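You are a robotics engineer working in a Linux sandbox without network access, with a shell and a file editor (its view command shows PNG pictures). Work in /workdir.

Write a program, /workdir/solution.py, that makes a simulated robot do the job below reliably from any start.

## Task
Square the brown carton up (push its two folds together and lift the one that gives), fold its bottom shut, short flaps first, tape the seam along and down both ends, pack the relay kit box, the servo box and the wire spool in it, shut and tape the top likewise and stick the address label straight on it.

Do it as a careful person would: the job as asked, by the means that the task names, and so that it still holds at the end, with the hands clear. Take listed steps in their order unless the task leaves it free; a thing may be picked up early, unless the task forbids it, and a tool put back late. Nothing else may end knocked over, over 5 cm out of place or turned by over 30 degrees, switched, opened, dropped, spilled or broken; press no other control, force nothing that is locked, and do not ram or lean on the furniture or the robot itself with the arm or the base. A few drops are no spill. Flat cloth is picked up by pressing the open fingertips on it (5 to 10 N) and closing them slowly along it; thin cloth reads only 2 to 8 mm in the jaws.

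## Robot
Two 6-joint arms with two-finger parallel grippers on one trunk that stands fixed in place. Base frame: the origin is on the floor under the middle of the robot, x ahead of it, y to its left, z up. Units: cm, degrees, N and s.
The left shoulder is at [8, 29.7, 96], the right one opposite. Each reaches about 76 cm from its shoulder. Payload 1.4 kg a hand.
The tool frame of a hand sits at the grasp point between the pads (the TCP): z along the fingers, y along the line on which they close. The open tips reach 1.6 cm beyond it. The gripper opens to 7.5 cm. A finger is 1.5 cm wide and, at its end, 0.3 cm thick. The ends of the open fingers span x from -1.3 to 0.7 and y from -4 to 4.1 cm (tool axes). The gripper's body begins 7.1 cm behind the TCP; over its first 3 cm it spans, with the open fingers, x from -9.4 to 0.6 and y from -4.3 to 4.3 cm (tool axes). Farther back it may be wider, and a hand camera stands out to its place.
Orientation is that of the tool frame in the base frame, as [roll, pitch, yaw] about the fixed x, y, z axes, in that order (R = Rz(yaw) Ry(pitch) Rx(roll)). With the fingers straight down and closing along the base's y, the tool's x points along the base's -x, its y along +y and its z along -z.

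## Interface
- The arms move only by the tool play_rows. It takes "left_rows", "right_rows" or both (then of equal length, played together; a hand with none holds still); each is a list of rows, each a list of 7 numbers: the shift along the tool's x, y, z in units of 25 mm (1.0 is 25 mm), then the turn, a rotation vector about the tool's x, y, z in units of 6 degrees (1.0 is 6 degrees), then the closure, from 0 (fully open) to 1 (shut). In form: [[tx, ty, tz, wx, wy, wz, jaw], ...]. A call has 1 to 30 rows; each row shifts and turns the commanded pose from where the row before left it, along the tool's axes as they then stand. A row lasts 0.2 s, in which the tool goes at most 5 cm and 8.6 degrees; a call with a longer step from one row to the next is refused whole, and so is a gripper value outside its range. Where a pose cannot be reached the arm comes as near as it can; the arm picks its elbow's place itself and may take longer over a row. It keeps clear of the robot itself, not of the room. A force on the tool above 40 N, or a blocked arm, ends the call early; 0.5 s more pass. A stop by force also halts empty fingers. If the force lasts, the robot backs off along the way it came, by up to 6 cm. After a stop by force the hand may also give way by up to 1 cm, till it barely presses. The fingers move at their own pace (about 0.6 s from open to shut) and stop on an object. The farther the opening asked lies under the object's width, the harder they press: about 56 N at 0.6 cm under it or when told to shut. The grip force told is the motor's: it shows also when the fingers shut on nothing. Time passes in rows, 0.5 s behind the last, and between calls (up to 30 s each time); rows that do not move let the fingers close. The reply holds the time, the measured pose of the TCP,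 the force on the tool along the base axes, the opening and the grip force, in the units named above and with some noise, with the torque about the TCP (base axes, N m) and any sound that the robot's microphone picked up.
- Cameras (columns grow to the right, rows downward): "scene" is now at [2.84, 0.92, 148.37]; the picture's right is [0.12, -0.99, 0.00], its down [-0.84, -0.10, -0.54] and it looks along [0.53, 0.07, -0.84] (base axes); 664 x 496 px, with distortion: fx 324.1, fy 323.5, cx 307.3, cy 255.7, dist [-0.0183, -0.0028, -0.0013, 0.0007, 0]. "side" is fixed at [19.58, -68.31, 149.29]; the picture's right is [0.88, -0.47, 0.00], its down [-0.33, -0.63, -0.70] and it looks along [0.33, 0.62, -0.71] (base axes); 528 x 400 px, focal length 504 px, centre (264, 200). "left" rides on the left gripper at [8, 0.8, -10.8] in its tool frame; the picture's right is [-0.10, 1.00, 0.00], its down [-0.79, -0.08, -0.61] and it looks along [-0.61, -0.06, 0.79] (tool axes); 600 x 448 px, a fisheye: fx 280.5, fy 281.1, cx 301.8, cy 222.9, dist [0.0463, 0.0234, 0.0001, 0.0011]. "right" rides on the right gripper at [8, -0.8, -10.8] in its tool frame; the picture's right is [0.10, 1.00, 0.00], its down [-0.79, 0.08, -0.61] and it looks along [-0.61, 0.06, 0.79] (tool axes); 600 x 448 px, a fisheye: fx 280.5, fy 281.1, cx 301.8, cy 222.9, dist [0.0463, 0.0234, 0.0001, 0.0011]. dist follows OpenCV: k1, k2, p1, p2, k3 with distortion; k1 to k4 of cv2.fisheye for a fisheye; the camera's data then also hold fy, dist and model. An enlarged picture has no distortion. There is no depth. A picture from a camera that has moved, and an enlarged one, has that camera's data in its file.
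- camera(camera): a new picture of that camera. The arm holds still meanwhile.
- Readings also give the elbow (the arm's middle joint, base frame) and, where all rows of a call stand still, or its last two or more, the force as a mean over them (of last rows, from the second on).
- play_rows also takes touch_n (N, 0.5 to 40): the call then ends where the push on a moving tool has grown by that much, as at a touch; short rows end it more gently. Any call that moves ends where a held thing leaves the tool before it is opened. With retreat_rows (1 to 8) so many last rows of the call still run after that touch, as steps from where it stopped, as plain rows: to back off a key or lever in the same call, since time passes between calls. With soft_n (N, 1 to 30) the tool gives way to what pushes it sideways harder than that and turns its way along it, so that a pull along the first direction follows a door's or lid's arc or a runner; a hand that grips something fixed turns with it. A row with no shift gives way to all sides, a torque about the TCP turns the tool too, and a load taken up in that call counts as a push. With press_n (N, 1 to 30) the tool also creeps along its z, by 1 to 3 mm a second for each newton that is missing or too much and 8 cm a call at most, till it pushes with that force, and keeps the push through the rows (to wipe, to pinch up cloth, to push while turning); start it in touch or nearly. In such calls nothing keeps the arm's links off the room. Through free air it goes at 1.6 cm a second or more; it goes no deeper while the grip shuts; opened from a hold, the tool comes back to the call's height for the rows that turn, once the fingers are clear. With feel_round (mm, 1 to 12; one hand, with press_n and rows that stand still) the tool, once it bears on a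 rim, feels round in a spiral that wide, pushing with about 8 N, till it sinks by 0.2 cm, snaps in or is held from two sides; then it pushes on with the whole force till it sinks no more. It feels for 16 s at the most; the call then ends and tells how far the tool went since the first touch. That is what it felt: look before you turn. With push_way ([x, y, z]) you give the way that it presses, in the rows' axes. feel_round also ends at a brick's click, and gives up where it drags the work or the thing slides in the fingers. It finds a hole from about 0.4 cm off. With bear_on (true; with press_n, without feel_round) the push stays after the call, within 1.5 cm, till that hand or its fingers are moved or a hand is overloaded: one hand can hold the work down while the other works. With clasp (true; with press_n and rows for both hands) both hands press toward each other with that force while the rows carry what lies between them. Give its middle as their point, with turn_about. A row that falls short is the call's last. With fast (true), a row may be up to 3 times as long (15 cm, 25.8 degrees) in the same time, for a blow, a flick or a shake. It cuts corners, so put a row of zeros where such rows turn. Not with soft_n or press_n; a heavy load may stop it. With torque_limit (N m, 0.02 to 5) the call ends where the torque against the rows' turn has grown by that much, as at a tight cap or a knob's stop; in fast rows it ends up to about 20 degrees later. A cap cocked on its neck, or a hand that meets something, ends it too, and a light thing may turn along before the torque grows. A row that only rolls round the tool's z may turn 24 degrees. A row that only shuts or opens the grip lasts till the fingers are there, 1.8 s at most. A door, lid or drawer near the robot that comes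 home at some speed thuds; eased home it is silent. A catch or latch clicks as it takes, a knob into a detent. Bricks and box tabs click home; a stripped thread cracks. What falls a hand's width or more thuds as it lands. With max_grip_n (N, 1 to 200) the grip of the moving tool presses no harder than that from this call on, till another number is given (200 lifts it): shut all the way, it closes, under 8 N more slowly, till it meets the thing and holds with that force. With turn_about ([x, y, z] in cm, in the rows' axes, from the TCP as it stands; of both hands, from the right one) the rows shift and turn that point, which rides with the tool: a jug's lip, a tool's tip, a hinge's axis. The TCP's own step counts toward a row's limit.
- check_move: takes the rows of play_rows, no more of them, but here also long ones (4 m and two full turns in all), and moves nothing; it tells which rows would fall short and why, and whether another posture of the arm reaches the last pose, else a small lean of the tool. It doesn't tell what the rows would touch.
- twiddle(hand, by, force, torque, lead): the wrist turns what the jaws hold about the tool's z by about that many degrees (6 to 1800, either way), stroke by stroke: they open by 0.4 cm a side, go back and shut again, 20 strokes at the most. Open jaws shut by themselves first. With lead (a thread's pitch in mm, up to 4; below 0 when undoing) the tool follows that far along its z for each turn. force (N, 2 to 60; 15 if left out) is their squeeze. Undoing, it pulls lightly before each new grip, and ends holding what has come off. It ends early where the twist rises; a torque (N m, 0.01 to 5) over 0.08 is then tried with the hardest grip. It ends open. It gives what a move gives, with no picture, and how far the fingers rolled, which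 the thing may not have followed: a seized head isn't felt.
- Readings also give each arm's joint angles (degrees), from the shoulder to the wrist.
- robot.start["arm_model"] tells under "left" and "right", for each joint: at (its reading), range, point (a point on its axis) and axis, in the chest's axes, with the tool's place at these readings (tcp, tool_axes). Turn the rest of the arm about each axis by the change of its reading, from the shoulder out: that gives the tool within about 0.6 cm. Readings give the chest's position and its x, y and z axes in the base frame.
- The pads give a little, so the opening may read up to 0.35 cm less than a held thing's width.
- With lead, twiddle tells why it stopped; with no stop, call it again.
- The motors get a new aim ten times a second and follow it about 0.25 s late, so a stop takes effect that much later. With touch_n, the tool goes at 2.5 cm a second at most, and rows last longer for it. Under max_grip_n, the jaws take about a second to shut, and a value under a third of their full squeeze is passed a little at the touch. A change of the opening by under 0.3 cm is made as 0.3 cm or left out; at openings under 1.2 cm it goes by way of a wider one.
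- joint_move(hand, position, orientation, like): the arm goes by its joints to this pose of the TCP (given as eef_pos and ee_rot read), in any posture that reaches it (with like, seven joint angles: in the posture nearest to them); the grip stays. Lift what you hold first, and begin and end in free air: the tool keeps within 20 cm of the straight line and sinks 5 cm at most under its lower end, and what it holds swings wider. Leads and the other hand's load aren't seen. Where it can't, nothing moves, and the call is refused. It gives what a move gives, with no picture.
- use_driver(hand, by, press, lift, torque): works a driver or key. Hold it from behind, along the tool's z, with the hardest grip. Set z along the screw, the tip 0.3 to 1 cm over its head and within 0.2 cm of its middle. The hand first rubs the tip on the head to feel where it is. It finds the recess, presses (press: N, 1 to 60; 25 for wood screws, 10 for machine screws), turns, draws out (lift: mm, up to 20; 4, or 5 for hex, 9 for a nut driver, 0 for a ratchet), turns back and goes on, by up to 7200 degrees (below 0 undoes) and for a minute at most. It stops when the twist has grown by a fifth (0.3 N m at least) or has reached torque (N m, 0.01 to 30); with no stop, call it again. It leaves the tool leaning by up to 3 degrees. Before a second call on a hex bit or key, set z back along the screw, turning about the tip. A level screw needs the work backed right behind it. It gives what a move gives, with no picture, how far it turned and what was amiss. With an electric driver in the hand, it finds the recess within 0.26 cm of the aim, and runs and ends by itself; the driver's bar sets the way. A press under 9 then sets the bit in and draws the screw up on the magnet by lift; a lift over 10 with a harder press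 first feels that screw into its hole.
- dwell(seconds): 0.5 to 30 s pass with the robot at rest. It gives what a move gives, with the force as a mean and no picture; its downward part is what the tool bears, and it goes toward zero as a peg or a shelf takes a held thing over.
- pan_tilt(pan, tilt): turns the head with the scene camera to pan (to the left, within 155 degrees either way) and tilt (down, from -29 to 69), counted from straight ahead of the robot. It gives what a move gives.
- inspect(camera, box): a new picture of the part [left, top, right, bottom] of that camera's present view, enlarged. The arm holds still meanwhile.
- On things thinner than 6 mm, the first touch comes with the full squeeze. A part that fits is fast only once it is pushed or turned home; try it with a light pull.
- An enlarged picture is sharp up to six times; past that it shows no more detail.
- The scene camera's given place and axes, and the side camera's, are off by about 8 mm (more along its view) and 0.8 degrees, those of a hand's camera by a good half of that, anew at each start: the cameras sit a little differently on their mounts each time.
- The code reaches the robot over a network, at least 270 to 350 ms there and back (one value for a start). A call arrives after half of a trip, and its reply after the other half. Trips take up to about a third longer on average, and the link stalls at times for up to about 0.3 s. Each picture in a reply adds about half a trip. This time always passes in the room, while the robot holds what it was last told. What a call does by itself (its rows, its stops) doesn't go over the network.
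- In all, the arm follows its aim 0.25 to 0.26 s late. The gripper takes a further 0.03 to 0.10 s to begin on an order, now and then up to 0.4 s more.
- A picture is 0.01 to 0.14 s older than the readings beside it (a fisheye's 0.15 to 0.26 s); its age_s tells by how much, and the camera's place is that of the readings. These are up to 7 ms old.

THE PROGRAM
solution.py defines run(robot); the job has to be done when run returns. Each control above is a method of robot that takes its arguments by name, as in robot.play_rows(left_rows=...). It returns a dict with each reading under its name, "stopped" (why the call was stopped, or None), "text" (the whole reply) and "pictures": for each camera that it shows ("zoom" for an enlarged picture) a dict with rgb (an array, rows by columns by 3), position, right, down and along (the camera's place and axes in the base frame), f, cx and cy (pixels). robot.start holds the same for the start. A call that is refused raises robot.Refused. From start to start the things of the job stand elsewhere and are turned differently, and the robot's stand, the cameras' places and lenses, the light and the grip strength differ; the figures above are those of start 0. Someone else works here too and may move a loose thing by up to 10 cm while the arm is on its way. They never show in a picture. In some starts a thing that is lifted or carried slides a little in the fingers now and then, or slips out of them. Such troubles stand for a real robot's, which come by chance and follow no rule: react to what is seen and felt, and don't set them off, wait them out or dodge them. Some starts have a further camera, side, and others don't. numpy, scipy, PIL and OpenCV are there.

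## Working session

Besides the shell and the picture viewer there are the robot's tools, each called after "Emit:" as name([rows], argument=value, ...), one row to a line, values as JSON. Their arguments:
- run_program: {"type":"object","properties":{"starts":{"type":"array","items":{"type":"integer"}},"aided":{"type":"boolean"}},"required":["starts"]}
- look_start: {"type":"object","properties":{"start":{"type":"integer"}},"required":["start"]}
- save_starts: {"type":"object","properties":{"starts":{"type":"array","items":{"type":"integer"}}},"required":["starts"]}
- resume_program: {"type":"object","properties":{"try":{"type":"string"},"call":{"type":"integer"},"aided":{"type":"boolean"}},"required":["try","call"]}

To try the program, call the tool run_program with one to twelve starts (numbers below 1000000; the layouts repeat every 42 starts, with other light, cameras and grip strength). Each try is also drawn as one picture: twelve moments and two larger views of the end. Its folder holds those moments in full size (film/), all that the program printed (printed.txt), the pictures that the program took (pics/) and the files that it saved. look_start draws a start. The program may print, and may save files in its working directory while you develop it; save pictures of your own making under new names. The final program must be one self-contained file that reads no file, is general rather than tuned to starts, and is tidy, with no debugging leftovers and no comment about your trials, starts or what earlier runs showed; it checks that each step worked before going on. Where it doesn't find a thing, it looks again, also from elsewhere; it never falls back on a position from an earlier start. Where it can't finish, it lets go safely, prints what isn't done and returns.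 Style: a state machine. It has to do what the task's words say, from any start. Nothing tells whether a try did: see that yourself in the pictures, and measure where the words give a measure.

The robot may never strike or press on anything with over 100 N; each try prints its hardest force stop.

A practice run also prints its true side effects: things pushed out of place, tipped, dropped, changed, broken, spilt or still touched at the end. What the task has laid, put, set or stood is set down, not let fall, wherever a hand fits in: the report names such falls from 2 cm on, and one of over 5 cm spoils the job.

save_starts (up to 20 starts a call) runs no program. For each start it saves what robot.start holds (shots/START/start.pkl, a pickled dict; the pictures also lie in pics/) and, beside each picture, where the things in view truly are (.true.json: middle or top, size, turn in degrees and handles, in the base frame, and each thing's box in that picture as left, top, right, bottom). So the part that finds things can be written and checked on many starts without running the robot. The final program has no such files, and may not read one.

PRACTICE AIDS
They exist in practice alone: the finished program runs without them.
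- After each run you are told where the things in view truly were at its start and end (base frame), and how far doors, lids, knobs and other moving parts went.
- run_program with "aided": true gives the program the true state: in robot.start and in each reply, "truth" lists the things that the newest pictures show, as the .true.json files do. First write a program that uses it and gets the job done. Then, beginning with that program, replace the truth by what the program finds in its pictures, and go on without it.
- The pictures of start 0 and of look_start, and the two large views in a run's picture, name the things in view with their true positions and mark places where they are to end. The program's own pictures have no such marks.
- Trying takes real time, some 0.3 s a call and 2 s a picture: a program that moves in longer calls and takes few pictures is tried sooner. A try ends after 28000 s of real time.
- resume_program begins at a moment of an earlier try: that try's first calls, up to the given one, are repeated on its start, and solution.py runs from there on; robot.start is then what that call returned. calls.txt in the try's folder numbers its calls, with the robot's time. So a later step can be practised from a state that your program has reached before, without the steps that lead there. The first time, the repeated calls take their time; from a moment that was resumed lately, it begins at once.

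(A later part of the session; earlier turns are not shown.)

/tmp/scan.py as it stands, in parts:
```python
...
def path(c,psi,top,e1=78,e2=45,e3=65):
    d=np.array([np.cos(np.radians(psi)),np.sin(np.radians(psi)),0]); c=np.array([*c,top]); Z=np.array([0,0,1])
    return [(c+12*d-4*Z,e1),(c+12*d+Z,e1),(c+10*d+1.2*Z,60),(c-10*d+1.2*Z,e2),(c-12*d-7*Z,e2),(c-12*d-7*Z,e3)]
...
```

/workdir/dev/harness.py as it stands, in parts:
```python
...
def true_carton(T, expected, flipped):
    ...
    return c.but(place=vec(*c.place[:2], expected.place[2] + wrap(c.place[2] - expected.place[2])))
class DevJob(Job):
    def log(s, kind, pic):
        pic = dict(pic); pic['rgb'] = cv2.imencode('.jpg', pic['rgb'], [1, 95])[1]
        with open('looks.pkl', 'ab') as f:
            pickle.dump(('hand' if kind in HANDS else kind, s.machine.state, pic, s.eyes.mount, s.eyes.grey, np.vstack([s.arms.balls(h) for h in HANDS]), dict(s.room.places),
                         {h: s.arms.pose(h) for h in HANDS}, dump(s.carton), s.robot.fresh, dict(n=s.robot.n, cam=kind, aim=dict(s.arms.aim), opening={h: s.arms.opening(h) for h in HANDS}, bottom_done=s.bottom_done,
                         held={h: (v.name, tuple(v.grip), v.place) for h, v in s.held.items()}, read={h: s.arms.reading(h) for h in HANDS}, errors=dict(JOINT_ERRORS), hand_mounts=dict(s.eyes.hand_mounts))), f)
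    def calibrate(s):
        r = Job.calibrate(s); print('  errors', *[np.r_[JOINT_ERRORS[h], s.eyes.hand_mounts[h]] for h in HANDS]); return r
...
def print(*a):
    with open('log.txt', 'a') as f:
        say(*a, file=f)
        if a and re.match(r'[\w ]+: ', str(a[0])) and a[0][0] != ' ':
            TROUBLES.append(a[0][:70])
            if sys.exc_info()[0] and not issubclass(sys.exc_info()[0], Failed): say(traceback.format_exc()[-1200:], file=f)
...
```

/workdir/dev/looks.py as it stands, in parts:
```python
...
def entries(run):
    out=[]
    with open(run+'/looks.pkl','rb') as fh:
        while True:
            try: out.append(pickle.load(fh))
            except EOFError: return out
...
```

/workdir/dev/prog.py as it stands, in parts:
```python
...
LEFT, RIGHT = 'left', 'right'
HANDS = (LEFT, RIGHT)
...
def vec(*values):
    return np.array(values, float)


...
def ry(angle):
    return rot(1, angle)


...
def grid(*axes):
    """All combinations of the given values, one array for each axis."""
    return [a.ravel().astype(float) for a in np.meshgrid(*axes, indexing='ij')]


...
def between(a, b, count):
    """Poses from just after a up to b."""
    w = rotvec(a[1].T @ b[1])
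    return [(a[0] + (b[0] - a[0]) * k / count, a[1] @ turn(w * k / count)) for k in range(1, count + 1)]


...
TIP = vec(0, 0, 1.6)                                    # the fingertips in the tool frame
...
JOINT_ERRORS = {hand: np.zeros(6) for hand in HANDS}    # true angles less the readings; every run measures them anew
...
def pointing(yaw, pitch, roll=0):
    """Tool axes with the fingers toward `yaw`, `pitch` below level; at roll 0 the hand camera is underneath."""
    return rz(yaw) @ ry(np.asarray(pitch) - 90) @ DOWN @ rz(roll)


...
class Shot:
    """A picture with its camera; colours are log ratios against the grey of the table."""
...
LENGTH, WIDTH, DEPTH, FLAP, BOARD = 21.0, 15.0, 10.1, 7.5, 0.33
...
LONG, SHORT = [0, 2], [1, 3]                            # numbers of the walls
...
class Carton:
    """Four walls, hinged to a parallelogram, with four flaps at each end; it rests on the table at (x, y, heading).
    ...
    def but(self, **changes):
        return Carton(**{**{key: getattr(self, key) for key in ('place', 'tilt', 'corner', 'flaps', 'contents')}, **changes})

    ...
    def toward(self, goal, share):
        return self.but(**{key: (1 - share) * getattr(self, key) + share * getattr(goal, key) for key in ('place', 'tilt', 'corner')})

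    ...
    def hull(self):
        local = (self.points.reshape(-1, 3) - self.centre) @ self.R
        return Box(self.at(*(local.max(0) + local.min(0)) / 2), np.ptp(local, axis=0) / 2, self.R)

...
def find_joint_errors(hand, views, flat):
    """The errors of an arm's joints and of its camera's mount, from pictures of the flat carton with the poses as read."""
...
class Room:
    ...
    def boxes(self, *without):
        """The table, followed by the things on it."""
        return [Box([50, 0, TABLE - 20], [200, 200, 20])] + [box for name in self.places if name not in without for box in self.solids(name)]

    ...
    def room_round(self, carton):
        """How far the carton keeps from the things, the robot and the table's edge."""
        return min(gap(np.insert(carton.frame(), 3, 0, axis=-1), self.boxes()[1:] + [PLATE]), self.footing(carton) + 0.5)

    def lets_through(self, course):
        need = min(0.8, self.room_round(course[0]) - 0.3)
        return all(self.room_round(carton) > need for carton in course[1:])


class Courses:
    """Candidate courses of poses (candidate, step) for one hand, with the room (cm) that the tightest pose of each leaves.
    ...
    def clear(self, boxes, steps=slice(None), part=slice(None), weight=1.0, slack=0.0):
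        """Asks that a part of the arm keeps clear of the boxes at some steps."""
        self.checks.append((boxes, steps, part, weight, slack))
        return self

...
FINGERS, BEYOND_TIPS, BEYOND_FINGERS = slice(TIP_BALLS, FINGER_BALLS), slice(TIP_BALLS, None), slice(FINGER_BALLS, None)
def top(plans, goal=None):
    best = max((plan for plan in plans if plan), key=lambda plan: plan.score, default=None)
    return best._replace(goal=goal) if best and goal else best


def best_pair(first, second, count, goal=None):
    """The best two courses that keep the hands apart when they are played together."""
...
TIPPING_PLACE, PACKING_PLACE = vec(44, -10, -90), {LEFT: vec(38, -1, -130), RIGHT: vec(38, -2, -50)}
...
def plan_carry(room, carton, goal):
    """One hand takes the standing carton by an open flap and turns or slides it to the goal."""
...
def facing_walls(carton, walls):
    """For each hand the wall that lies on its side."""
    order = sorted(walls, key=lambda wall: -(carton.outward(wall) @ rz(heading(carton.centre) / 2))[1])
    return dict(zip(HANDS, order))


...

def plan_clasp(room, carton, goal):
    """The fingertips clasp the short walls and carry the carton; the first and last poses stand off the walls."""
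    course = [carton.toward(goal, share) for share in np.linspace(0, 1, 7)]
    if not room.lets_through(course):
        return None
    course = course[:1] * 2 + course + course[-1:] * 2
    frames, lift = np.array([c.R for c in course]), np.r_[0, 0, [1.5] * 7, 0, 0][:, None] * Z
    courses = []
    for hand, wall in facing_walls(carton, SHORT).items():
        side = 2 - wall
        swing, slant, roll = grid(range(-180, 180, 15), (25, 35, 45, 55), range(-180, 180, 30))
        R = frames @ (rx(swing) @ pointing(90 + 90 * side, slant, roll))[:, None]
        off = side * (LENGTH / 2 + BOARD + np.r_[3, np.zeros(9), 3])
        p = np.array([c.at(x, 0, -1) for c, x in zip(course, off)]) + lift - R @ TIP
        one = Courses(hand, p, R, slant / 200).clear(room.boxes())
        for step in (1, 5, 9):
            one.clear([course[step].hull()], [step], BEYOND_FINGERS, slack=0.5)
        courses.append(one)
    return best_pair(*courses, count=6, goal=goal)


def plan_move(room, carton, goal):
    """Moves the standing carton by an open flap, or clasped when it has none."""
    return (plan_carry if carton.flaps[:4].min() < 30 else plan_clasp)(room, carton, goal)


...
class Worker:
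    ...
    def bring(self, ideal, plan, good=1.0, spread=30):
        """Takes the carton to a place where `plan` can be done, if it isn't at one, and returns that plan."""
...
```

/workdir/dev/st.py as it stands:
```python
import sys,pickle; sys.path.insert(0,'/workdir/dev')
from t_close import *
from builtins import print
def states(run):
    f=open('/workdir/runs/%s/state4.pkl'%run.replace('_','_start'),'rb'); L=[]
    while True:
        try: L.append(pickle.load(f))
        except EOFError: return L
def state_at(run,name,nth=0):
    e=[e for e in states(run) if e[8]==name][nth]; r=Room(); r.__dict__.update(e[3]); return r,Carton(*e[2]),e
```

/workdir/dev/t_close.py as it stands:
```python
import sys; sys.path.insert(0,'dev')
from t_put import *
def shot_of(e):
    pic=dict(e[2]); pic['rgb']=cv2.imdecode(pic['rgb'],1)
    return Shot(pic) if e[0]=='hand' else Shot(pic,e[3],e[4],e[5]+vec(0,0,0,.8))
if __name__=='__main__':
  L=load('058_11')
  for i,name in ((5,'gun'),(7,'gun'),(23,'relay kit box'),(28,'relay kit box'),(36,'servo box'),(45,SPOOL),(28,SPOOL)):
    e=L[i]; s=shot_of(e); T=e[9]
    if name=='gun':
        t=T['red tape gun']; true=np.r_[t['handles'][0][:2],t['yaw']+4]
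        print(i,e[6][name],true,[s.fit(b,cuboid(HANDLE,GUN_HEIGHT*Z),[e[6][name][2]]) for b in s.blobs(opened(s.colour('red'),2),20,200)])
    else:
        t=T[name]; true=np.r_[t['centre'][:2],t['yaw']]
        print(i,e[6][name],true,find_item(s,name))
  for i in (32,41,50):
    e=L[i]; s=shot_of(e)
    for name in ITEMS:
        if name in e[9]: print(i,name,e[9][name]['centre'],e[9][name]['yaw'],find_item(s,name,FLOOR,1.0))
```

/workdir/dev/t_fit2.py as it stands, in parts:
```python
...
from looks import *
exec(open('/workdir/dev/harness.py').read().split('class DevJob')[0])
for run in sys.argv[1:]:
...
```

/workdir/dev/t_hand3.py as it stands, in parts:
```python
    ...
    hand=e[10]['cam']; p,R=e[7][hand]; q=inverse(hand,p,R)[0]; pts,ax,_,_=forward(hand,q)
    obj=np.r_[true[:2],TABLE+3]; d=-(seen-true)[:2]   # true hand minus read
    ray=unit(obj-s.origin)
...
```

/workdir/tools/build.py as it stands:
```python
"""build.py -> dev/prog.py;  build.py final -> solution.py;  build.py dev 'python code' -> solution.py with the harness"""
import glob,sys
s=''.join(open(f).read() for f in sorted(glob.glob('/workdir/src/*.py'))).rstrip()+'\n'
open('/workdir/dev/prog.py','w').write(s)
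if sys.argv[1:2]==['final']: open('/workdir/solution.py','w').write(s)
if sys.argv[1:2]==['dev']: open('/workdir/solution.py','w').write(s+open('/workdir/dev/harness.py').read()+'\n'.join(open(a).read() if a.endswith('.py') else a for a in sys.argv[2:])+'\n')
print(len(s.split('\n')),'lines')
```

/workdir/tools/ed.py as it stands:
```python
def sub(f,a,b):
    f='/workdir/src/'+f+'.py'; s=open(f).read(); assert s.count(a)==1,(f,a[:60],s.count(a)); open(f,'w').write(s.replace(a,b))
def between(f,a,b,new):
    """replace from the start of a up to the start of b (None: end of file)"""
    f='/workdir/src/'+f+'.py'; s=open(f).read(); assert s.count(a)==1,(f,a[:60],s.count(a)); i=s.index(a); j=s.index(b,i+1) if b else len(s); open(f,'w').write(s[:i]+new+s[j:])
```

```bash
cd /workdir && for s in 16 24 26 29 31 21; do echo == $s; tail -n 14 runs/071_start$s/log.txt | cut -c1-200; done
```

```text
== 16
  aside 0.0
  aside 0.0
  see [ 48.1 -11.5 -30.5] t0 c88 f[90 90 90 90  0  0  0  0] off [ 3.3 -0.1 15. ]
turn_over @254 t=665 ('rip', 18) ('snap', 1)
turn_over: there is no room to work on the carton
turn_over @255 t=696
turn_over: there is no room to work on the carton
turn_over @257 t=727
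turn_over: there is no room to work on the carton
turn_over @259 t=759
turn_over: there is no room to work on the carton
turn_over @261 t=790
Not done: the step "turn_over" and those after it.
end None @264 t=795 real=1176 cpu=202
== 24
  aside 0.6
  aside 0.6
  see [ 45.5 -15.3 -38.5] t0 c88 f[90 90 90 90  0  0  0  0] off [ 2.5 -0.3 11.4]
turn_over @257 t=700 ('rip', 17) ('snap', 1)
turn_over: there is no room to work on the carton
turn_over @258 t=730
turn_over: there is no room to work on the carton
turn_over @260 t=761
turn_over: there is no room to work on the carton
turn_over @262 t=793
turn_over: there is no room to work on the carton
turn_over @264 t=824
Not done: the step "turn_over" and those after it.
end None @267 t=830 real=1262 cpu=196
== 26
  close gun [ 0.8 -0.3]
tape @249 t=682
  aside -0.3
  aside -0.0
  see [ 45.4 -18.5 -35.4] t0 c89 f[90 90 90 90  0  0  0  0] off [ 3.7 -0.4 16.5]
turn_over @306 t=830 ('rip', 18) ('snap', 1)
turn_over: there is no room to work on the carton
turn_over @307 t=861
turn_over: there is no room to work on the carton
turn_over @309 t=893
turn_over: there is no room to work on the carton
turn_over @311 t=925
turn_over: there is no room to work on the carton
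end turn_over @313 t=956 real=1361 cpu=213
== 29
  aside 0.4
  aside 0.5
  see [ 44.7 -12.7 -35.6] t0 c87 f[90 90 90 90  0  0  0  0] off [ 3.  -0.2 14.1]
turn_over @264 t=711 ('rip', 17) ('snap', 1)
turn_over: there is no room to work on the carton
turn_over @265 t=742
turn_over: there is no room to work on the carton
turn_over @267 t=774
turn_over: there is no room to work on the carton
turn_over @269 t=805
turn_over: there is no room to work on the carton
turn_over @271 t=837
Not done: the step "turn_over" and those after it.
end None @274 t=842 real=1287 cpu=213
== 31
  aside 0.6
  aside 0.5
  see [ 48.2 -14.9 -29.8] t0 c88 f[90 90 90 90  0  0  0  0] off [ 3.6 -0.  17.1]
turn_over @309 t=839 ('rip', 15) ('snap', 1)
turn_over: there is no room to work on the carton
turn_over @310 t=870
turn_over: there is no room to work on the carton
turn_over @312 t=902
turn_over: there is no room to work on the carton
turn_over @314 t=933
turn_over: there is no room to work on the carton
turn_over @316 t=965
Not done: the step "turn_over" and those after it.
end None @319 t=969 real=1466 cpu=285
== 21
  aside -0.3
  aside -0.4
  see [ 41.6 -24.3 -45.4] t0 c85 f[90 90 90 90  0  0  0  0] off [ 2.  -0.7  9. ]
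turn_over @378 t=899 ('rip', 16) ('snap', 1)
turn_over: there is no room to work on the carton
turn_over @379 t=912
turn_over: there is no room to work on the carton
turn_over @381 t=926
turn_over: there is no room to work on the carton
turn_over @383 t=940
turn_over: there is no room to work on the carton
turn_over @385 t=956
Not done: the step "turn_over" and those after it.
end None @388 t=960 real=1238 cpu=137
```

```bash
cd /workdir && python3 tools/build.py && cat > dev/t_turn.py <<'E'
import sys; sys.path.insert(0,'/workdir/dev')
from st import *
import prog,time
for run in sys.argv[1:]:
    r,c,e=state_at(run,'turn_over',0); JOINT_ERRORS.update(e[9])
    print(run,c.place,'err',JOINT_ERRORS, {k:v.round() for k,v in r.places.items()}, r.edge.round())
    print(' room_round',r.room_round(c))
    for d in (-5,-10,-20,-30,-45):
        g=c.but(place=c.place+vec(0,0,d)); p=plan_clasp(r,c,g); print('  turn',d,p and round(p.score,2))
    for h in (-30,-45,-60,-75,-90):
        g=c.but(place=vec(*c.place[:2],h)); p=plan_clasp(r,g,g); p2=plan_clasp(r,g,g.but(tilt=-90)); print('  hold at',h,p and round(p.score,2),'tip',p2 and round(p2.score,2))
E
python3 dev/t_turn.py 071_16 071_24 071_21
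```

```text
2542 lines
071_16 [ 48.1 -11.5 -30.5] err {'left': array([ 0.5,  0.9, -0.2, -1.9, -0.8, -1.3]), 'right': array([-0.2, -0.2, -0. ,  0.6,  0.6, -4. ])} {'label': array([56., 15., 10.]), 'relay kit box': array([43., 15., 63.]), 'servo box': array([55., 30., 97.]), 'wire spool': array([42., 31., 50.]), 'wall': array([30., 43.,  0.]), 'leaflet': array([ 68., -16.,   0.]), 'gun': array([ 46., -59.,  43.])} [30.  0.  0.]
 room_round 6.768954223409153
  turn -5 None
  turn -10 None
  turn -20 None
  turn -30 None
  turn -45 None
  hold at -30 None tip None
  hold at -45 1.14 tip None
  hold at -60 1.78 tip None
  hold at -75 1.82 tip None
  hold at -90 1.88 tip 1.57
071_24 [ 45.5 -15.3 -38.5] err {'left': array([-0.1,  0.4,  0.3, -1.2, -0.7, -1.3]), 'right': array([-0.3, -1.4,  1.2,  0.3,  1.2, -3.8])} {'label': array([67.,  8., 25.]), 'relay kit box': array([ 56.,   9., 115.]), 'servo box': array([ 41.,   9., 170.]), 'wire spool': array([38., 18., 45.]), 'wall': array([31., 43., -0.]), 'leaflet': array([ 71., -21.,  -0.]), 'gun': array([ 44., -57.,  37.])} [31. -0. -0.]
 room_round 7.187733230323861
  turn -5 None
  turn -10 None
  turn -20 None
  turn -30 None
  turn -45 None
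  hold at -30 None tip None
  hold at -45 1.12 tip None
  hold at -60 1.78 tip None
  hold at -75 1.82 tip None
  hold at -90 1.88 tip 1.49
071_21 [ 41.6 -24.3 -45.4] err {'left': array([ 1. ,  0.1,  0.8, -3.3, -0.4,  4. ]), 'right': array([ 0.4, -0.4, -0.9,  3.3,  0.9, -0.1])} {'label': array([ 60., -23., -34.]), 'relay kit box': array([ 48.,  -8., 102.]), 'servo box': array([ 64.,  -5., 150.]), 'wire spool': array([56.,  1., 80.]), 'wall': array([ 59.,  17., -43.]), 'leaflet': array([ 42., -59., -43.]), 'gun': array([  5., -58., -15.])} [ 23. -22. -43.]
 room_round 0.6232806594290201
  turn -5 None
  turn -10 None
  turn -20 None
  turn -30 None
  turn -45 None
  hold at -30 None tip None
  hold at -45 None tip None
  hold at -60 1.16 tip None
  hold at -75 1.78 tip None
  hold at -90 1.82 tip 0.64
```

```bash
cd /workdir && cat > /tmp/e1.py <<'E'
from ed import *
between('h_plans','def plan_clasp(','def plan_move(','''def plan_clasp(room, carton, goal, walls=SHORT):
    """The fingertips clasp opposite walls and carry the carton; the first and last poses stand off the walls."""
    course = [carton.toward(goal, share) for share in np.linspace(0, 1, 7)]
    if not room.lets_through(course):
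        return None
    course = course[:1] * 2 + course + course[-1:] * 2
    lift, off = np.r_[0, 0, [1.5] * 7, 0, 0][:, None] * Z, np.r_[3, np.zeros(9), 3][:, None] + BOARD / 2
    courses = []
    for hand, wall in facing_walls(course[5], walls).items():
        swing, slant, roll = grid(range(-180, 180, 15), (25, 35, 45, 55), range(-180, 180, 30))
        axes = np.array([c.axes[wall] for c in course])
        R = axes @ (ry(swing) @ pointing(-90, slant, roll))[:, None]
        tips = np.array([c.middles[wall] for c in course]) + off * axes[..., 1] - axes[..., 2] + lift
        one = Courses(hand, tips - R @ TIP, R, slant / 200).clear(room.boxes())
        for step in (1, 5, 9):
            one.clear([course[step].hull()], [step], BEYOND_FINGERS, slack=0.5)
        courses.append(one)
    return best_pair(*courses, count=6, goal=goal)


''')
sub('h_plans','''    return (plan_carry if carton.flaps[:4].min() < 30 else plan_clasp)(room, carton, goal)
''','''    if carton.flaps[:4].min() < 30:
        return plan_carry(room, carton, goal)
    return top(plan_clasp(room, carton, goal, walls) for walls in (SHORT, LONG))
''')
E
PYTHONPATH=tools python3 /tmp/e1.py; python3 tools/build.py; cat > dev/t_turn.py <<'E'
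import sys; sys.path.insert(0,'/workdir/dev')
from st import *
import prog,time
class W(Worker):
    def __init__(s,r,c): s.room,s.carton=r,c
    def by_clasp(s,p): print('   clasp ->',p.goal.place,round(p.score,2)); s.carton=p.goal
    by_flaps=by_clasp
for run in sys.argv[1:]:
    r,c,e=state_at(run,'turn_over',0); JOINT_ERRORS.update(e[9])
    print(run,c.place); w=W(r,c); t=time.time()
    try: p=w.bring(TIPPING_PLACE, lambda c: abs(c.place[2] + 90) < 25 and plan_clasp(r, c, c.but(tilt=-90)), 0.7); print('  tip',w.carton.place,round(p.score,2))
    except Failed as f: print(f)
    print('  cpu',round(time.time()-t))
E
python3 dev/t_turn.py 071_16 071_24 071_21 & python3 dev/t_turn.py 071_26 071_29 071_31 > /tmp/o2; wait; cat /tmp/o2
```

```text
2543 lines
071_16 [ 48.1 -11.5 -30.5]
   clasp -> [ 44.  -12.  -61.2] 1.02
   clasp -> [ 44.  -9. -89.] 1.78
  tip [ 44.  -9. -89.] 1.82
  cpu 35
071_24 [ 45.5 -15.3 -38.5]
   clasp -> [ 44.  -6. -67.] -0.2
   clasp -> [ 44. -12. -91.] 1.78
  tip [ 44. -12. -91.] 1.78
  cpu 20
071_21 [ 41.6 -24.3 -45.4]
   clasp -> [  38.  -27. -101.] -0.27
  tip [  38.  -27. -101.] 1.7
  cpu 6
071_26 [ 45.4 -18.5 -35.4]
   clasp -> [ 44.  -18.  -64.7] 1.05
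   clasp -> [ 47. -18. -94.] 1.08
  tip [ 47. -18. -94.] 1.08
  cpu 30
071_29 [ 44.7 -12.7 -35.6]
   clasp -> [ 47. -12. -91.] -0.19
  tip [ 47. -12. -91.] 1.78
  cpu 11
071_31 [ 48.2 -14.9 -29.8]
   clasp -> [ 47.  -12.  -59.9] 1.24
   clasp -> [ 47.  -9. -89.] 1.78
  tip [ 47.  -9. -89.] 1.82
  cpu 37
```

```bash
cd /workdir && cat runs/071_start17/log.txt | cut -c1-220 | head -60; python3 dev/looks.py 071_17 | tail -30
```

```text
survey @1 t=1
calibrate @12 t=21
  errors [-1.5  0.  -0.4  2.9  0.5 -3.5 -0.1 -0.3 -0.7  0.2 -0.1  0.1] [0. 0. 0. 0. 0. 0. 0. 0. 0. 0. 0. 0.]
calibrate @29 t=65
  errors [-1.5  0.  -0.4  2.9  0.5 -3.5 -0.1 -0.3 -0.7  0.2 -0.1  0.1] [-1.5 -2.3 -0.2  5.2 -0.2 -2.3  0.4 -1.6  0.2  0.7 -0.  -0.2]
calibrate @46 t=109
  errors [-1.5  0.  -0.4  2.9  0.5 -3.5 -0.1 -0.3 -0.7  0.2 -0.1  0.1] [-1.5 -2.3 -0.2  5.2 -0.2 -2.3  0.4 -1.6  0.2  0.7 -0.  -0.2]
park_gun @47 t=110
park_gun: the gun is not where it was
park_gun @51 t=118
  close gun [-2.1 -2.1]
square_up @68 t=158
  see [ 46.1 -13.9 -87.7] t90 c2 f[0 0 0 0 0 0 0 0] off [ 5.6 -4.7 -4.5]
square_up @82 t=198
  see [ 47.3 -11.5 -84.7] t90 c41 f[0 0 0 0 0 0 0 0] off [1.2 2.4 3. ]
stand_up @114 t=276
  bring [ 47.3 -11.5 -84.7] 0.5 cpu3
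  see [ 35.8  -8.3 -88.5] t0 c59 f[-7  4  2  1  0  0  0  0] off [-2.2 -2.3  0.9]
true_up @126 t=318
  see [ 38.5  -5.1 -83.9] t0 c51 f[ 1  1 -3  0  0  0  0  0] off [-2.5 -2.1  5.1]
  bring [ 38.5  -5.1 -83.9] 1.8 cpu6
  see [ 39.6  -7.4 -89.9] t0 c57 f[ 0  0 -4  0  0  0  0  0] off [ 1.1 -2.3 -6. ]
true_up: the flap was missed
true_up @144 t=365
  bring [ 39.6  -7.4 -89.9] 1.8 cpu0
  see [ 40.8  -9.8 -95. ] t0 c61 f[ 0  1 -3 -1  0  0  0  0] off [ 1.3 -2.4 -5.1]
true_up: the flap was missed
true_up @154 t=389
  bring [ 40.8  -9.8 -95. ] 1.7 cpu0
  see [ 41.8 -12.5 -97.4] t0 c62 f[-1  1 -4 -3  0  0  0  0] off [ 0.9 -2.8 -2.4]
true_up: the flap was missed
true_up @164 t=413
  bring [ 41.7 -12.4 -98. ] 1.7 cpu0
  see [  42.4  -14.7 -103.1] t0 c66 f[ 0 -2 -4 -1  0  0  0  0] off [ 0.7 -2.3 -5.1]
true_up: the flap was missed
true_up @174 t=442
Not done: the step "true_up" and those after it.
end None @177 t=453 real=554 cpu=75
071_17 0:survey@4W 1:survey@6W 2:survey@8W 3:survey@10W 4:survey@11 5:calibrate@14H 6:calibrate@16H 7:calibrate@18H 8:calibrate@20H 9:calibrate@22H 10:calibrate@24H 11:calibrate@26H 12:calibrate@28 13:calibrate@31H 14:calibrate@33H 15:calibrate@35H 16:calibrate@37H 17:calibrate@39H 18:calibrate@41H 19:calibrate@43H 20:calibrate@45 21:park_gun@48 22:park_gun@50H 23:park_gun@53 24:park_gun@55H 25:park_gun@66W 26:park_gun@67 27:square_up@72W 28:square_up@73 29:square_up@81 30:square_up@84 31:square_up@113 32:stand_up@116 33:stand_up@125 34:true_up@128 35:true_up@135 36:true_up@137 37:true_up@143 38:true_up@145 39:true_up@147 40:true_up@153 41:true_up@155 42:true_up@157 43:true_up@163 44:true_up@165 45:true_up@167 46:true_up@173 47:None@175
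```

```bash
cd /workdir && cat dev/looks.py | head -40; ls dev/; python3 dev/looks.py 071_17:13,14,15,16,17,18,19,20 4
```

```text
import sys,pickle,glob; sys.path[:0]=['/workdir/dev']
from prog import *
np.set_printoptions(precision=1,suppress=True,linewidth=200,legacy='1.25')
def entries(run):
    out=[]
    with open(run+'/looks.pkl','rb') as fh:
        while True:
            try: out.append(pickle.load(fh))
            except EOFError: return out
def shot_of(e):
    pic=dict(e[2]); pic['rgb']=cv2.imdecode(pic['rgb'],1)
    if e[0]=='hand' and 'read' in e[10]:
        h=e[10]['cam']; return Shot(pic,e[10]['hand_mounts'][h]).carried(e[10]['read'][h],e[7][h])
    return Shot(pic,e[3] if e[0]!='hand' else np.zeros(6),e[4] if e[0]!='hand' else None,e[5]+vec(0,0,0,.8) if e[0]!='hand' else np.zeros((0,4)))
def show(c): return '%s t%d c%.0f f%s' % (c.place, c.tilt, c.corner, c.flaps.round().astype(int))
def draw(im,shot,c,col=(0,255,0)):
    for P in c.points: cv2.polylines(im,[shot.pixels((P[[0,1,5,4]]+P[[2,3,7,6]])/2).round().astype(np.int32)],True,col,1)
def sheet(ims,cols,size=(400,300)):
    ims=[cv2.resize(i,size,interpolation=cv2.INTER_AREA) for i in ims]; ims+=[0*ims[0]]*(-len(ims)%cols)
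    cv2.imwrite('/workdir/view/m.png',np.vstack([np.hstack(ims[i:i+cols]) for i in range(0,len(ims),cols)]))
def bgr(e): return shot_of(e).picture['rgb'][:,:,::-1].copy()
if __name__=='__main__':
    ims=[]
    for a in sys.argv[1:]:
        if a.isdigit(): continue
        run,_,idx=a.partition(':'); E=entries(glob.glob('/workdir/runs/'+run.replace('_','_start'))[0])
        if not idx: print(run,' '.join('%d:%s@%d%s'%(k,e[1],e[10]['n'],{'zoom':'','scene':'W'}.get(e[0],'H')) for k,e in enumerate(E))); continue
        for k in eval('np.r_[%s]'%idx):
            e=E[k]; im=bgr(e); cv2.putText(im,'%d %s @%d'%(k,e[1],e[10]['n']),(5,28),0,1,(0,0,255),2); ims.append(im)
    cols=int(sys.argv[-1]) if sys.argv[-1].isdigit() else 3
    if ims: sheet(ims,cols,(1500//cols,1125//cols) if cols>2 else (664,496))
__pycache__
coll.py
d.py
ex.py
guns.pkl
hands.pkl
harness.py
lay.py
layouts.py
lib0.py
lib1.py
looks.py
mock.py
mock2.py
mock_extra.py
mockall.sh
old_room_for.txt
prog.py
scan_clasp.py
scan_over.py
st.py
state
surv.py
t_body.py
t_cal.py
t_cal2.py
t_close.py
t_crop.py
t_err.py
t_fit.py
t_fit2.py
t_hand.py
t_hand2.py
t_hand3.py
t_near.py
t_pack.py
t_plan1.py
t_plan2.py
t_plan3.py
t_put.py
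t_roller.py
t_slot.py
t_slot2.py
t_static.py
t_surv.py
t_survey.py
t_tips.py
t_turn.py
x_err.py
x_old.py
x_probe.py
x_sq.py
x_trace.py
x_txt.py
```

View /workdir/view/m.png

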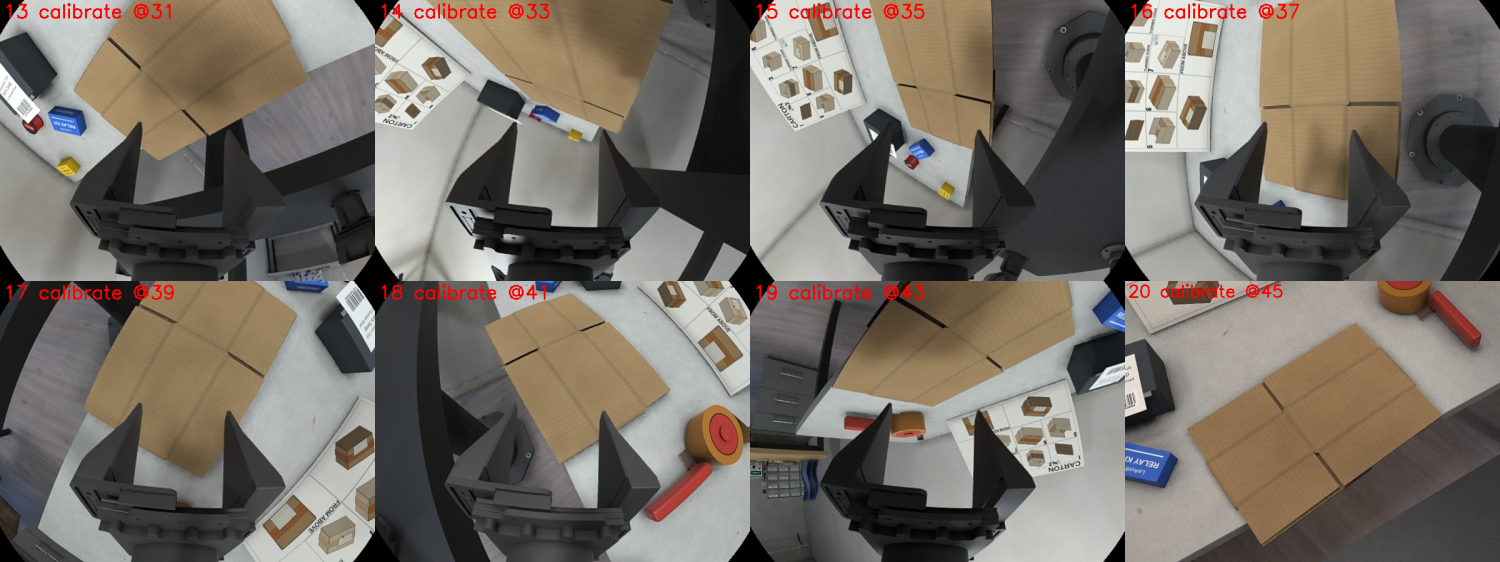

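```bash
cd /workdir && cat dev/t_cal2.py; cat dev/t_close.py | head -30; cat src/d_shot.py
```

```text
import sys,pickle; sys.path.insert(0,'/workdir/dev')
from looks import *
from st import states
from builtins import print
for st in (1,10,4):
    out,model=pickle.load(open('/workdir/runs/069_start%d/err.pkl'%st,'rb'))
    hand=out[0][0]; dq=states('070_%d'%st)[-1][9][hand]
    P=np.array([o[3][0] for o in out]); R=np.array([o[3][1] for o in out]); T=np.array([o[5]['centre'] for o in out]); tilt=np.array([o[5].get('tilt',0) for o in out])
    qi=inverse(hand,P,R)[0]
    for name,d in (('none',0*dq),('cal',dq)):
        _,_,p,RR=forward(hand,qi+d); loc=np.einsum('nij,ni->nj',RR,T-p)
        print(st,name,'item in tool',loc.mean(0),'std',loc.std(0),'rms',np.sqrt(loc.var(0).sum()).round(2), 'first10',loc[:10].mean(0),loc[:10].std(0))
import sys; sys.path.insert(0,'dev')
from t_put import *
def shot_of(e):
    pic=dict(e[2]); pic['rgb']=cv2.imdecode(pic['rgb'],1)
    return Shot(pic) if e[0]=='hand' else Shot(pic,e[3],e[4],e[5]+vec(0,0,0,.8))
if __name__=='__main__':
  L=load('058_11')
  for i,name in ((5,'gun'),(7,'gun'),(23,'relay kit box'),(28,'relay kit box'),(36,'servo box'),(45,SPOOL),(28,SPOOL)):
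    e=L[i]; s=shot_of(e); T=e[9]
    if name=='gun':
        t=T['red tape gun']; true=np.r_[t['handles'][0][:2],t['yaw']+4]
        print(i,e[6][name],true,[s.fit(b,cuboid(HANDLE,GUN_HEIGHT*Z),[e[6][name][2]]) for b in s.blobs(opened(s.colour('red'),2),20,200)])
    else:
        t=T[name]; true=np.r_[t['centre'][:2],t['yaw']]
        print(i,e[6][name],true,find_item(s,name))
  for i in (32,41,50):
    e=L[i]; s=shot_of(e)
    for name in ITEMS:
        if name in e[9]: print(i,name,e[9][name]['centre'],e[9][name]['yaw'],find_item(s,name,FLOOR,1.0))
# ---------------------------------------------------------------- pictures

TABLE = 74.0                                            # height of the table top
CUBE = np.stack(grid((-1, 1), (-1, 1), (-1, 1)), -1)
DIRECTIONS = np.stack([cos(np.arange(0, 360, 7.5)), sin(np.arange(0, 360, 7.5))])


def cuboid(half, centre=(0, 0, 0)):
    return CUBE * half + centre


def cylinder(radius, half, centre=(0, 0, 0)):
    a, z = grid(range(0, 360, 10), (-half, half))
    return np.stack([radius * cos(a), radius * sin(a), z], -1) + centre


def placed(points, place):
    """Points of a thing that stands on the table at (x, y, heading)."""
    return points @ rz(place[2]).T + vec(place[0], place[1], TABLE)


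def disc(radius):
    size = 2 * max(1, int(round(radius))) + 1
    return cv2.getStructuringElement(cv2.MORPH_ELLIPSE, (size, size))


class Shot:
    """A picture with its camera; colours are log ratios against the grey of the table."""

    def __init__(self, picture, mount=np.zeros(6), grey=None, arms=np.zeros((0, 4))):
        self.picture = picture
        self.height, self.width = picture['rgb'].shape[:2]
        self.mounted(mount)
        self.focal, self.middle = vec(picture['f'], picture.get('fy', picture['f'])), vec(picture['cx'], picture['cy'])
        self.free = ~self.covered(arms) & ~self.behind_plate()
        logs = np.log(cv2.GaussianBlur(picture['rgb'].astype(np.float32), (0, 0), 0.7) + 8)
        tones = np.stack([logs[..., 0] - logs[..., 1], logs[..., 2] - logs[..., 1], logs.mean(-1)], -1)
        if grey is None:
            some = tones[::4, ::4].reshape(-1, 3)
            some = some[(np.abs(some[:, 0] - 0.03) < 0.17) & (np.abs(some[:, 1] + 0.08) < 0.22)]
            grey = np.median(some[some[:, 2] >= np.median(some[:, 2])], 0)
        self.grey = grey
        self.red, self.blue, self.light = np.moveaxis(tones - grey, -1, 0)

    def mounted(self, mount):
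        """Corrects the camera's given place by a shift and a turn in its own axes."""
        axes = np.array([self.picture[k] for k in ('right', 'down', 'along')], float)
        self.origin, self.axes = self.picture['position'] + mount[:3] @ axes, turn(mount[3:]).T @ axes
        return self

    def carried(self, read, true):
        """Corrects the place of a hand's camera, given the hand's pose as it is read and as it truly is."""
        R = true[1] @ read[1].T
        self.origin, self.axes = true[0] + R @ (self.origin - read[0]), self.axes @ R.T
        return self

    def _bend(self, plane):
        model, k = self.picture.get('model'), self.picture.get('dist')
        r2 = (plane ** 2).sum(-1, keepdims=True)
        if model == 'fisheye':
            angle = np.arctan(np.sqrt(r2))
            return plane * angle * np.polyval([*k[::-1], 1], angle ** 2) / np.maximum(np.sqrt(r2), 1e-9)
        if model == 'radial':
            r2, p = np.minimum(r2, 4), vec(k[3], k[2])
            return plane * (np.polyval([k[4], k[1], k[0], 1], r2) + 2 * (plane @ p)[..., None]) + r2 * p
        return plane

    def pixels(self, points):
        v = (points - self.origin) @ self.axes.T
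        return self._bend(v[..., :2] / np.maximum(v[..., 2:], 1e-3)) * self.focal + self.middle

    def rays(self, pixels):
        plane = bent = (pixels - self.middle) / self.focal
        if self.picture.get('model') == 'fisheye':
            angle = radius = np.maximum(np.linalg.norm(bent, axis=-1, keepdims=True), 1e-9)
            for _ in range(12):
                angle = (angle + radius / np.polyval([*self.picture['dist'][::-1], 1], angle ** 2)) / 2
            plane = bent / radius * np.tan(np.minimum(angle, 1.5))
        else:
            for _ in range(5):
                plane = plane + bent - self._bend(plane)
        return unit(np.concatenate([plane, np.ones_like(plane[..., :1])], -1) @ self.axes)

    def shadow(self, points, z=TABLE):
        """Where the lines of sight through the points meet the level z."""
        way = points - self.origin
        return (self.origin + way * (z - self.origin[2]) / np.minimum(way[..., 2:], -1e-3))[..., :2]

    def ground(self, pixels, z=TABLE):
        return self.shadow(self.origin + self.rays(pixels), z)

    def scale(self, points):
        """Pixels to the centimetre."""
        return self.focal[0] / np.linalg.norm(points - self.origin, axis=-1)

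    def shows(self, points):
        pixels = self.pixels(points)
        return ((pixels > 1) & (pixels < (self.width - 2, self.height - 2))).all(-1)

    def sample(self, image, points, order=1):
        pixels = self.pixels(points)
        return ndimage.map_coordinates(image.astype(np.float32), [pixels[..., 1], pixels[..., 0]], order=order, mode='nearest')

    def inside(self, pixels):
        """The mask of the convex outline of some pixels."""
        hull = cv2.convexHull(np.clip(pixels, -3000, 3000).astype(np.int32))
        return cv2.fillConvexPoly(np.zeros((self.height, self.width), np.uint8), hull, 1) > 0

    def outline(self, boxes, margin=0.0):
        return np.any([self.inside(self.pixels(box.centre + (CUBE * (box.half + margin)) @ box.R.T)) for box in boxes], 0)

    def rim(self, points, count):
        """Points along the outline of a convex shape, and the directions out of it."""
        corners = points[cv2.convexHull(self.shadow(points).astype(np.float32), returnPoints=False)[:, 0]]
        way = np.r_[0, np.cumsum(np.linalg.norm(np.roll(corners, -1, 0) - corners, axis=1))]
        rim = np.stack([np.interp(np.linspace(0, way[-1], count + 1)[1:], way, np.r_[c, c[0]]) for c in corners.T], -1)
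        out = unit(np.cross(np.roll(rim, -1, 0) - np.roll(rim, 1, 0), rim - self.origin))
        return rim, out * np.sign(((rim - rim.mean(0)) * out).sum())

    def hides(self, box, point):
        return box.distance(point + np.linspace(0, 1, 60)[:, None] * (self.origin - point)).min() < 4

    def covered(self, balls):
        mask = np.zeros((self.height, self.width), np.uint8)
        balls = balls[(balls[:, :3] - self.origin) @ self.axes[2] > 8]
        for pixel, radius in zip(self.pixels(balls[:, :3]), 1.15 * balls[:, 3] * self.scale(balls[:, :3])):
            cv2.circle(mask, (int(pixel[0]), int(pixel[1])), int(radius), 1, -1)
        return mask > 0

    def behind_plate(self):
        v, u = np.mgrid[:self.height:4, :self.width:4]
        x, y = np.moveaxis(self.ground(np.stack([u, v], -1) + 1.5, PLATE.centre[2] + PLATE.half[2]), -1, 0)
        inside = np.minimum(PLATE.half[0] + 1.1 - x, PLATE.half[1] + 1 - np.abs(y)).astype(np.float32)
        return (cv2.resize(inside, None, fx=4, fy=4)[:self.height, :self.width] > 0) & (self.origin[0] < PLATE.half[0])

    def colour(self, name):
        r, b, light = self.red, self.blue, self.light
        if name == 'card':
            return (r > 0.07) & (r < 0.28) & (r - b > 0.25) & (b > -0.45) & (b < -0.8 * r) & (light < 0.1)
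        if name == 'tape':
            return (r > 0.26) & (b < -0.4) & (b > -1.0) & (r < 0.6)
        if name == 'red':
            return (r > 0.42) & (b > -0.3 * r - 0.1)
        if name == 'yellow':
            return (b < -0.5) & (r < 0.23)
        if name == 'blue':
            return b - r > 0.5
        if name == 'dark':
            return (light < -0.7) & (r - b < 0.2)
        return (np.abs(r) < 0.08) & (np.abs(b) < 0.12) & (light > -0.35)

    def blobs(self, mask, least, most, z=TABLE):
        """Outlines (in pixels) of the patches whose hulls cover so many square centimetres at the level z."""
        found = []
        for contour in cv2.findContours(mask.astype(np.uint8), cv2.RETR_EXTERNAL, cv2.CHAIN_APPROX_SIMPLE)[0]:
            if cv2.contourArea(contour) > 12:
                pixels = contour[:, 0].astype(float)
                ground = self.ground(pixels, z)
                size = cv2.contourArea(cv2.convexHull(ground.astype(np.float32)))
                if least < size < most and np.linalg.norm(ground.mean(0)) < 100:
                    found.append((size, pixels))
        return [pixels for _, pixels in sorted(found, key=lambda blob: -blob[0])]

    def misfit(self, outline, points):
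        """By how much the points stand out beyond an outline, in each direction."""
        grown = 0.5 / self.scale(points.mean(0))
        return (self.shadow(points) @ DIRECTIONS).max(0) - (self.ground(outline) @ DIRECTIONS).max(0) - grown

    def fit(self, outline, shape, headings):
        """The place (x, y, heading) at which a convex shape has this outline, and the misfit left.

        On sides where the outline ends at the robot, the shape may reach farther."""
        extents = self.ground(outline) @ DIRECTIONS
        seen = extents.max(0) + 0.5 / self.scale(np.r_[self.ground(outline).mean(0), TABLE])
        middle = self.ground((outline.min(0) + outline.max(0)) / 2, TABLE + shape[:, 2].mean())
        u, v = outline[extents.argmax(0)].astype(int).T
        cut = cv2.erode(self.free.astype(np.uint8), disc(2))[v, u] == 0
        most = np.where(cut & (cut.mean() < 0.45), 0, np.inf)

        def misfit(place):
            return np.minimum((self.shadow(placed(shape, place)) @ DIRECTIONS).max(0) - seen, most)

        starts = [np.r_[middle - (rz(a) @ shape.mean(0))[:2], a] for a in headings]
        best = optimize.least_squares(misfit, min(starts, key=lambda place: misfit(place).std()), loss='cauchy', f_scale=0.3)
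        return best.x, float(np.abs(best.fun).sum() / np.isinf(most).sum())
```

```bash
cd /workdir && cat > dev/t_cal3.py <<'E'
import sys,pickle; sys.path.insert(0,'/workdir/dev')
from looks import *
import prog
from builtins import print
exec(open('/workdir/dev/harness.py').read().split('NAMES =')[1].split('class DevJob')[0].join(['NAMES =','']))
def cal_views(run,hand):
    E=entries(glob.glob('/workdir/runs/'+run.replace('_','_start'))[0])
    idx=[k for k,e in enumerate(E) if e[1]=='calibrate' and e[0]=='hand' and e[10]['cam']==hand][:7]
    views=[]
    for k in idx:
        e=E[k]; pic=dict(e[2]); pic['rgb']=cv2.imdecode(pic['rgb'],1); views.append((Shot(pic),e[10]['read'][hand]))
    after=E[idx[-1]+2] if len(E)>idx[-1]+2 else E[-1]
    flat=Carton(*after[8]); T={}
    for e in E[:idx[-1]+2]: T.update(e[9])
    return views,flat,true_carton(T,flat,False),E
if __name__=='__main__':
  for run in sys.argv[1:]:
    for hand in HANDS:
        views,flat,true,E=cal_views(run,hand)
        if hand==LEFT: print(run,'seen-true',flat.place-true.place,'corner',true.corner, 'mount',E[5][3].round(2))
        for name,c in (('seen',flat),('true',true)):
            try: er=find_joint_errors(hand,views,c); print('  ',hand,name,*er)
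            except Failed as f: print('  ',hand,name,f)
E
python3 dev/t_cal3.py 071_17 071_23 071_37 071_40 071_16 071_24 & python3 dev/t_cal3.py 071_19 071_7 071_26 071_29 071_31 071_21 > /tmp/o2; wait; cat /tmp/o2
```

```text
071_17 seen-true [ 0.1 -0.  -0.1] corner 2.0 mount [-0.1  0.3 -0.7 -0.4 -0.1 -0.3]
   left seen [-1.5  0.  -0.4  2.9  0.5 -3.5] [-0.1 -0.4 -0.7  0.1 -0.   0.1]
   left true [-1.4 -0.  -0.3  2.9  0.5 -3.4] [-0.1 -0.3 -0.8  0.1 -0.   0.1]
   right seen [-1.4 -2.2 -0.7  5.7 -0.2 -1.9] [ 0.4 -1.7  0.   0.6 -0.1 -0.2]
   right true [-1.4 -2.2 -0.4  5.5 -0.2 -2.1] [ 0.4 -1.6  0.1  0.7 -0.  -0.2]
071_23 seen-true [-0.  -0.1 -0.3] corner 2.0 mount [ 0.7 -0.2 -0.9  0.7 -0.7 -0.2]
   left seen [ 0.   0.7 -0.2 -1.2 -0.4 -2.3] [ 0.1  0.5  0.4 -0.   0.2  0.2]
   left true [-0.1  0.7 -0.1 -1.2 -0.3 -2.2] [ 0.2  0.5  0.4 -0.   0.2  0.2]
   right seen the right arm cannot be calibrated
   right true the right arm cannot be calibrated
071_37 seen-true [ 0.  -0.1  0.1] corner 2.0 mount [-0.1 -0.   0.5  0.   0.2 -0.7]
   left seen [-0.6  0.7  0.1  0.6 -0.2 -0.7] [-0.3 -0.9  0.3 -0.2  0.   0.1]
   left true [-0.6  0.7  0.2  0.5 -0.2 -0.8] [-0.3 -0.9  0.2 -0.2  0.1  0.1]
   right seen [ 0.  -1.   1.6 -3.1  0.3  0.4] [-0.1 -0.2 -0.6 -0.6  0.1  0.1]
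   right true [ 0.2 -1.   1.7 -3.1  0.3  0.5] [-0.1 -0.2 -0.6 -0.6  0.1  0.1]
071_40 seen-true [ 0.1 -0.3 -0.1] corner 2.0 mount [-0.1  1.   1.2  0.6 -0.   0.1]
   left seen [-1.7  1.7 -1.6  3.1 -1.6 -1.3] [ 0.1  0.2  1.1 -0.8  0.2  0.1]
   left true [-1.9  1.6 -1.2  2.9 -1.6 -1.3] [ 0.1  0.4  1.  -0.8  0.2  0.1]
   right seen [-2.5  0.3  0.4 -0.4 -3.8  1.3] [ 0.   0.3 -0.7 -0.9  0.3  0.3]
   right true [-2.1  0.3  0.3 -0.4 -3.8  1.5] [ 0.   0.2 -0.6 -0.9  0.3  0.2]
071_16 seen-true [-0.2 -0.3 -0.1] corner 2.0 mount [-0.  -0.6  1.4 -0.5 -1.2 -0.1]
   left seen [ 0.5  0.8 -0.1 -2.  -0.7 -1.3] [-0.1  0.9  0.1 -0.5  0.3  0.4]
   left true [ 0.2  0.8 -0.1 -2.  -0.7 -1.3] [-0.1  1.   0.  -0.4  0.3  0.4]
   right seen [-0.2 -0.2 -0.1  0.7  0.6 -4. ] [ 0.3 -0.1  0.7  0.7 -0.  -0.1]
   right true [ 0.  -0.3 -0.1  0.7  0.6 -3.9] [ 0.3 -0.2  0.8  0.7 -0.  -0. ]
071_24 seen-true [ 0.  -0.  -0.2] corner 2.0 mount [ 0.  -0.8  0.3  0.7  0.8  0.6]
   left seen [-0.1  0.4  0.4 -1.3 -0.7 -1.3] [-0.3  0.5 -1.2 -0.3 -0.5 -0.1]
   left true [-0.1  0.4  0.4 -1.3 -0.7 -1.2] [-0.2  0.6 -1.2 -0.3 -0.5 -0.1]
   right seen [-0.3 -1.6  1.4  0.2  1.2 -3.9] [ 0.1 -0.4  0.7 -0.4  0.2 -0. ]
   right true [-0.1 -1.5  1.4  0.2  1.2 -3.9] [ 0.1 -0.4  0.6 -0.5  0.2 -0. ]
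071_19 seen-true [-0.2 -0.2 -0.2] corner 2.0 mount [-0.3  0.3  0.7 -0.4  0.8 -0.1]
   left seen [-0.   0.1  0.1  1.   0.4 -2.9] [-0.3  0.6  0.4  0.1  0.   0.2]
   left true [-0.4  0.2  0.   1.   0.4 -3.1] [-0.3  0.6  0.4  0.1  0.   0.2]
   right seen [-2.2 -0.4  0.3  3.2 -1.4 -1. ] [-0.1 -0.5  0.6 -0.4 -0.1 -0. ]
   right true [-2.  -0.5  0.1  3.3 -1.4 -1. ] [-0.2 -0.8  0.7 -0.5 -0.1  0. ]
071_7 seen-true [ 0.1 -0.1  0.3] corner 2.0 mount [ 0.1  0.6 -0.2 -0.8 -0.  -0.3]
   left seen [-1.9  0.4  0.2  2.5 -1.1  1. ] [-0.4 -0.4  1.  -0.9 -0.   0. ]
   left true [-1.9  0.4  0.2  2.5 -1.1  0.8] [-0.4 -0.3  0.9 -0.8 -0.1  0. ]
   right seen [-0.9 -0.8  1.4 -2.  -2.1 -1.4] [-0.1  0.3  0.1 -0.4  0.2  0.1]
   right true [-0.8 -0.8  1.4 -2.  -2.1 -1.2] [-0.1  0.3  0.1 -0.4  0.1  0.1]
071_26 seen-true [ 0.2 -0.1 -0. ] corner 2.0 mount [ 0.2 -0.1  0.2  0.1  0.1 -0. ]
   left seen [ 0.   0.7 -0.  -1.2  0.3  1.1] [ 0.1  0.5 -1.  -0.4 -0.1 -0.1]
   left true [ 0.1  0.7 -0.  -1.2  0.3  1.1] [ 0.1  0.6 -1.1 -0.4 -0.1 -0.2]
   right seen [-0.4 -1.2  1.4 -1.9 -0.5 -1.8] [ 0.2 -0.1 -1.  -0.7  0.2  0. ]
   right true [-0.2 -1.2  1.5 -2.  -0.5 -1.7] [ 0.2 -0.1 -1.  -0.8  0.2  0. ]
071_29 seen-true [ 0.  -0.1 -0. ] corner 2.0 mount [ 0.8 -0.9  1.1 -0.5  0.6 -0. ]
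   left seen [ 1.5 -0.1  0.1 -2.6  2.7 -0.8] [ 0.   0.5  0.5 -0.3  0.1  0.1]
   left true [ 1.5 -0.1  0.2 -2.6  2.8 -0.7] [ 0.   0.6  0.4 -0.3  0.1  0.2]
   right seen [-0.2 -0.6  0.2  0.2  0.4 -4.4] [ 0.  -0.2 -0.6 -0.3  0.4  0.2]
   right true [-0.1 -0.7  0.3  0.1  0.4 -4.3] [ 0.  -0.2 -0.6 -0.3  0.4  0.2]
071_31 seen-true [-0.1 -0.1 -0. ] corner 2.0 mount [ 0.1 -0.2 -0.4 -0.2 -0.4 -0.1]
   left seen [-0.3  0.6  0.3 -0.8 -0.1  3.5] [-0.1  0.6 -1.8 -0.8  0.2  0.1]
   left true [-0.3  0.6  0.4 -0.8 -0.1  3.5] [-0.1  0.6 -1.8 -0.8  0.2  0.1]
   right seen [ 1.   1.1 -1.7  3.1  3.9 -0.7] [-0.2 -0.5  0.  -0.2  0.   0.1]
   right true [ 1.   1.1 -1.9  3.2  3.9 -0.7] [-0.2 -0.5  0.  -0.2  0.   0.1]
071_21 seen-true [-0.3  0.  -0.2] corner 2.0 mount [ 0.5  0.2  0.8  0.1 -0.2  0.2]
   left seen [ 1.1  0.1  0.9 -3.3 -0.4  4. ] [-0.   0.8  0.1 -0.6 -0.1 -0.1]
   left true [ 0.8  0.2  0.7 -3.3 -0.5  4. ] [-0.   0.7  0.2 -0.6 -0.1 -0.1]
   right seen [ 0.4 -0.4 -0.9  3.4  0.9 -0.1] [-0.3 -1.3  0.7 -1.1  0.   0.3]
   right true [ 0.4 -0.3 -1.7  3.9  1.  -0.4] [-0.4 -1.6  0.8 -1.3  0.1  0.4]
```

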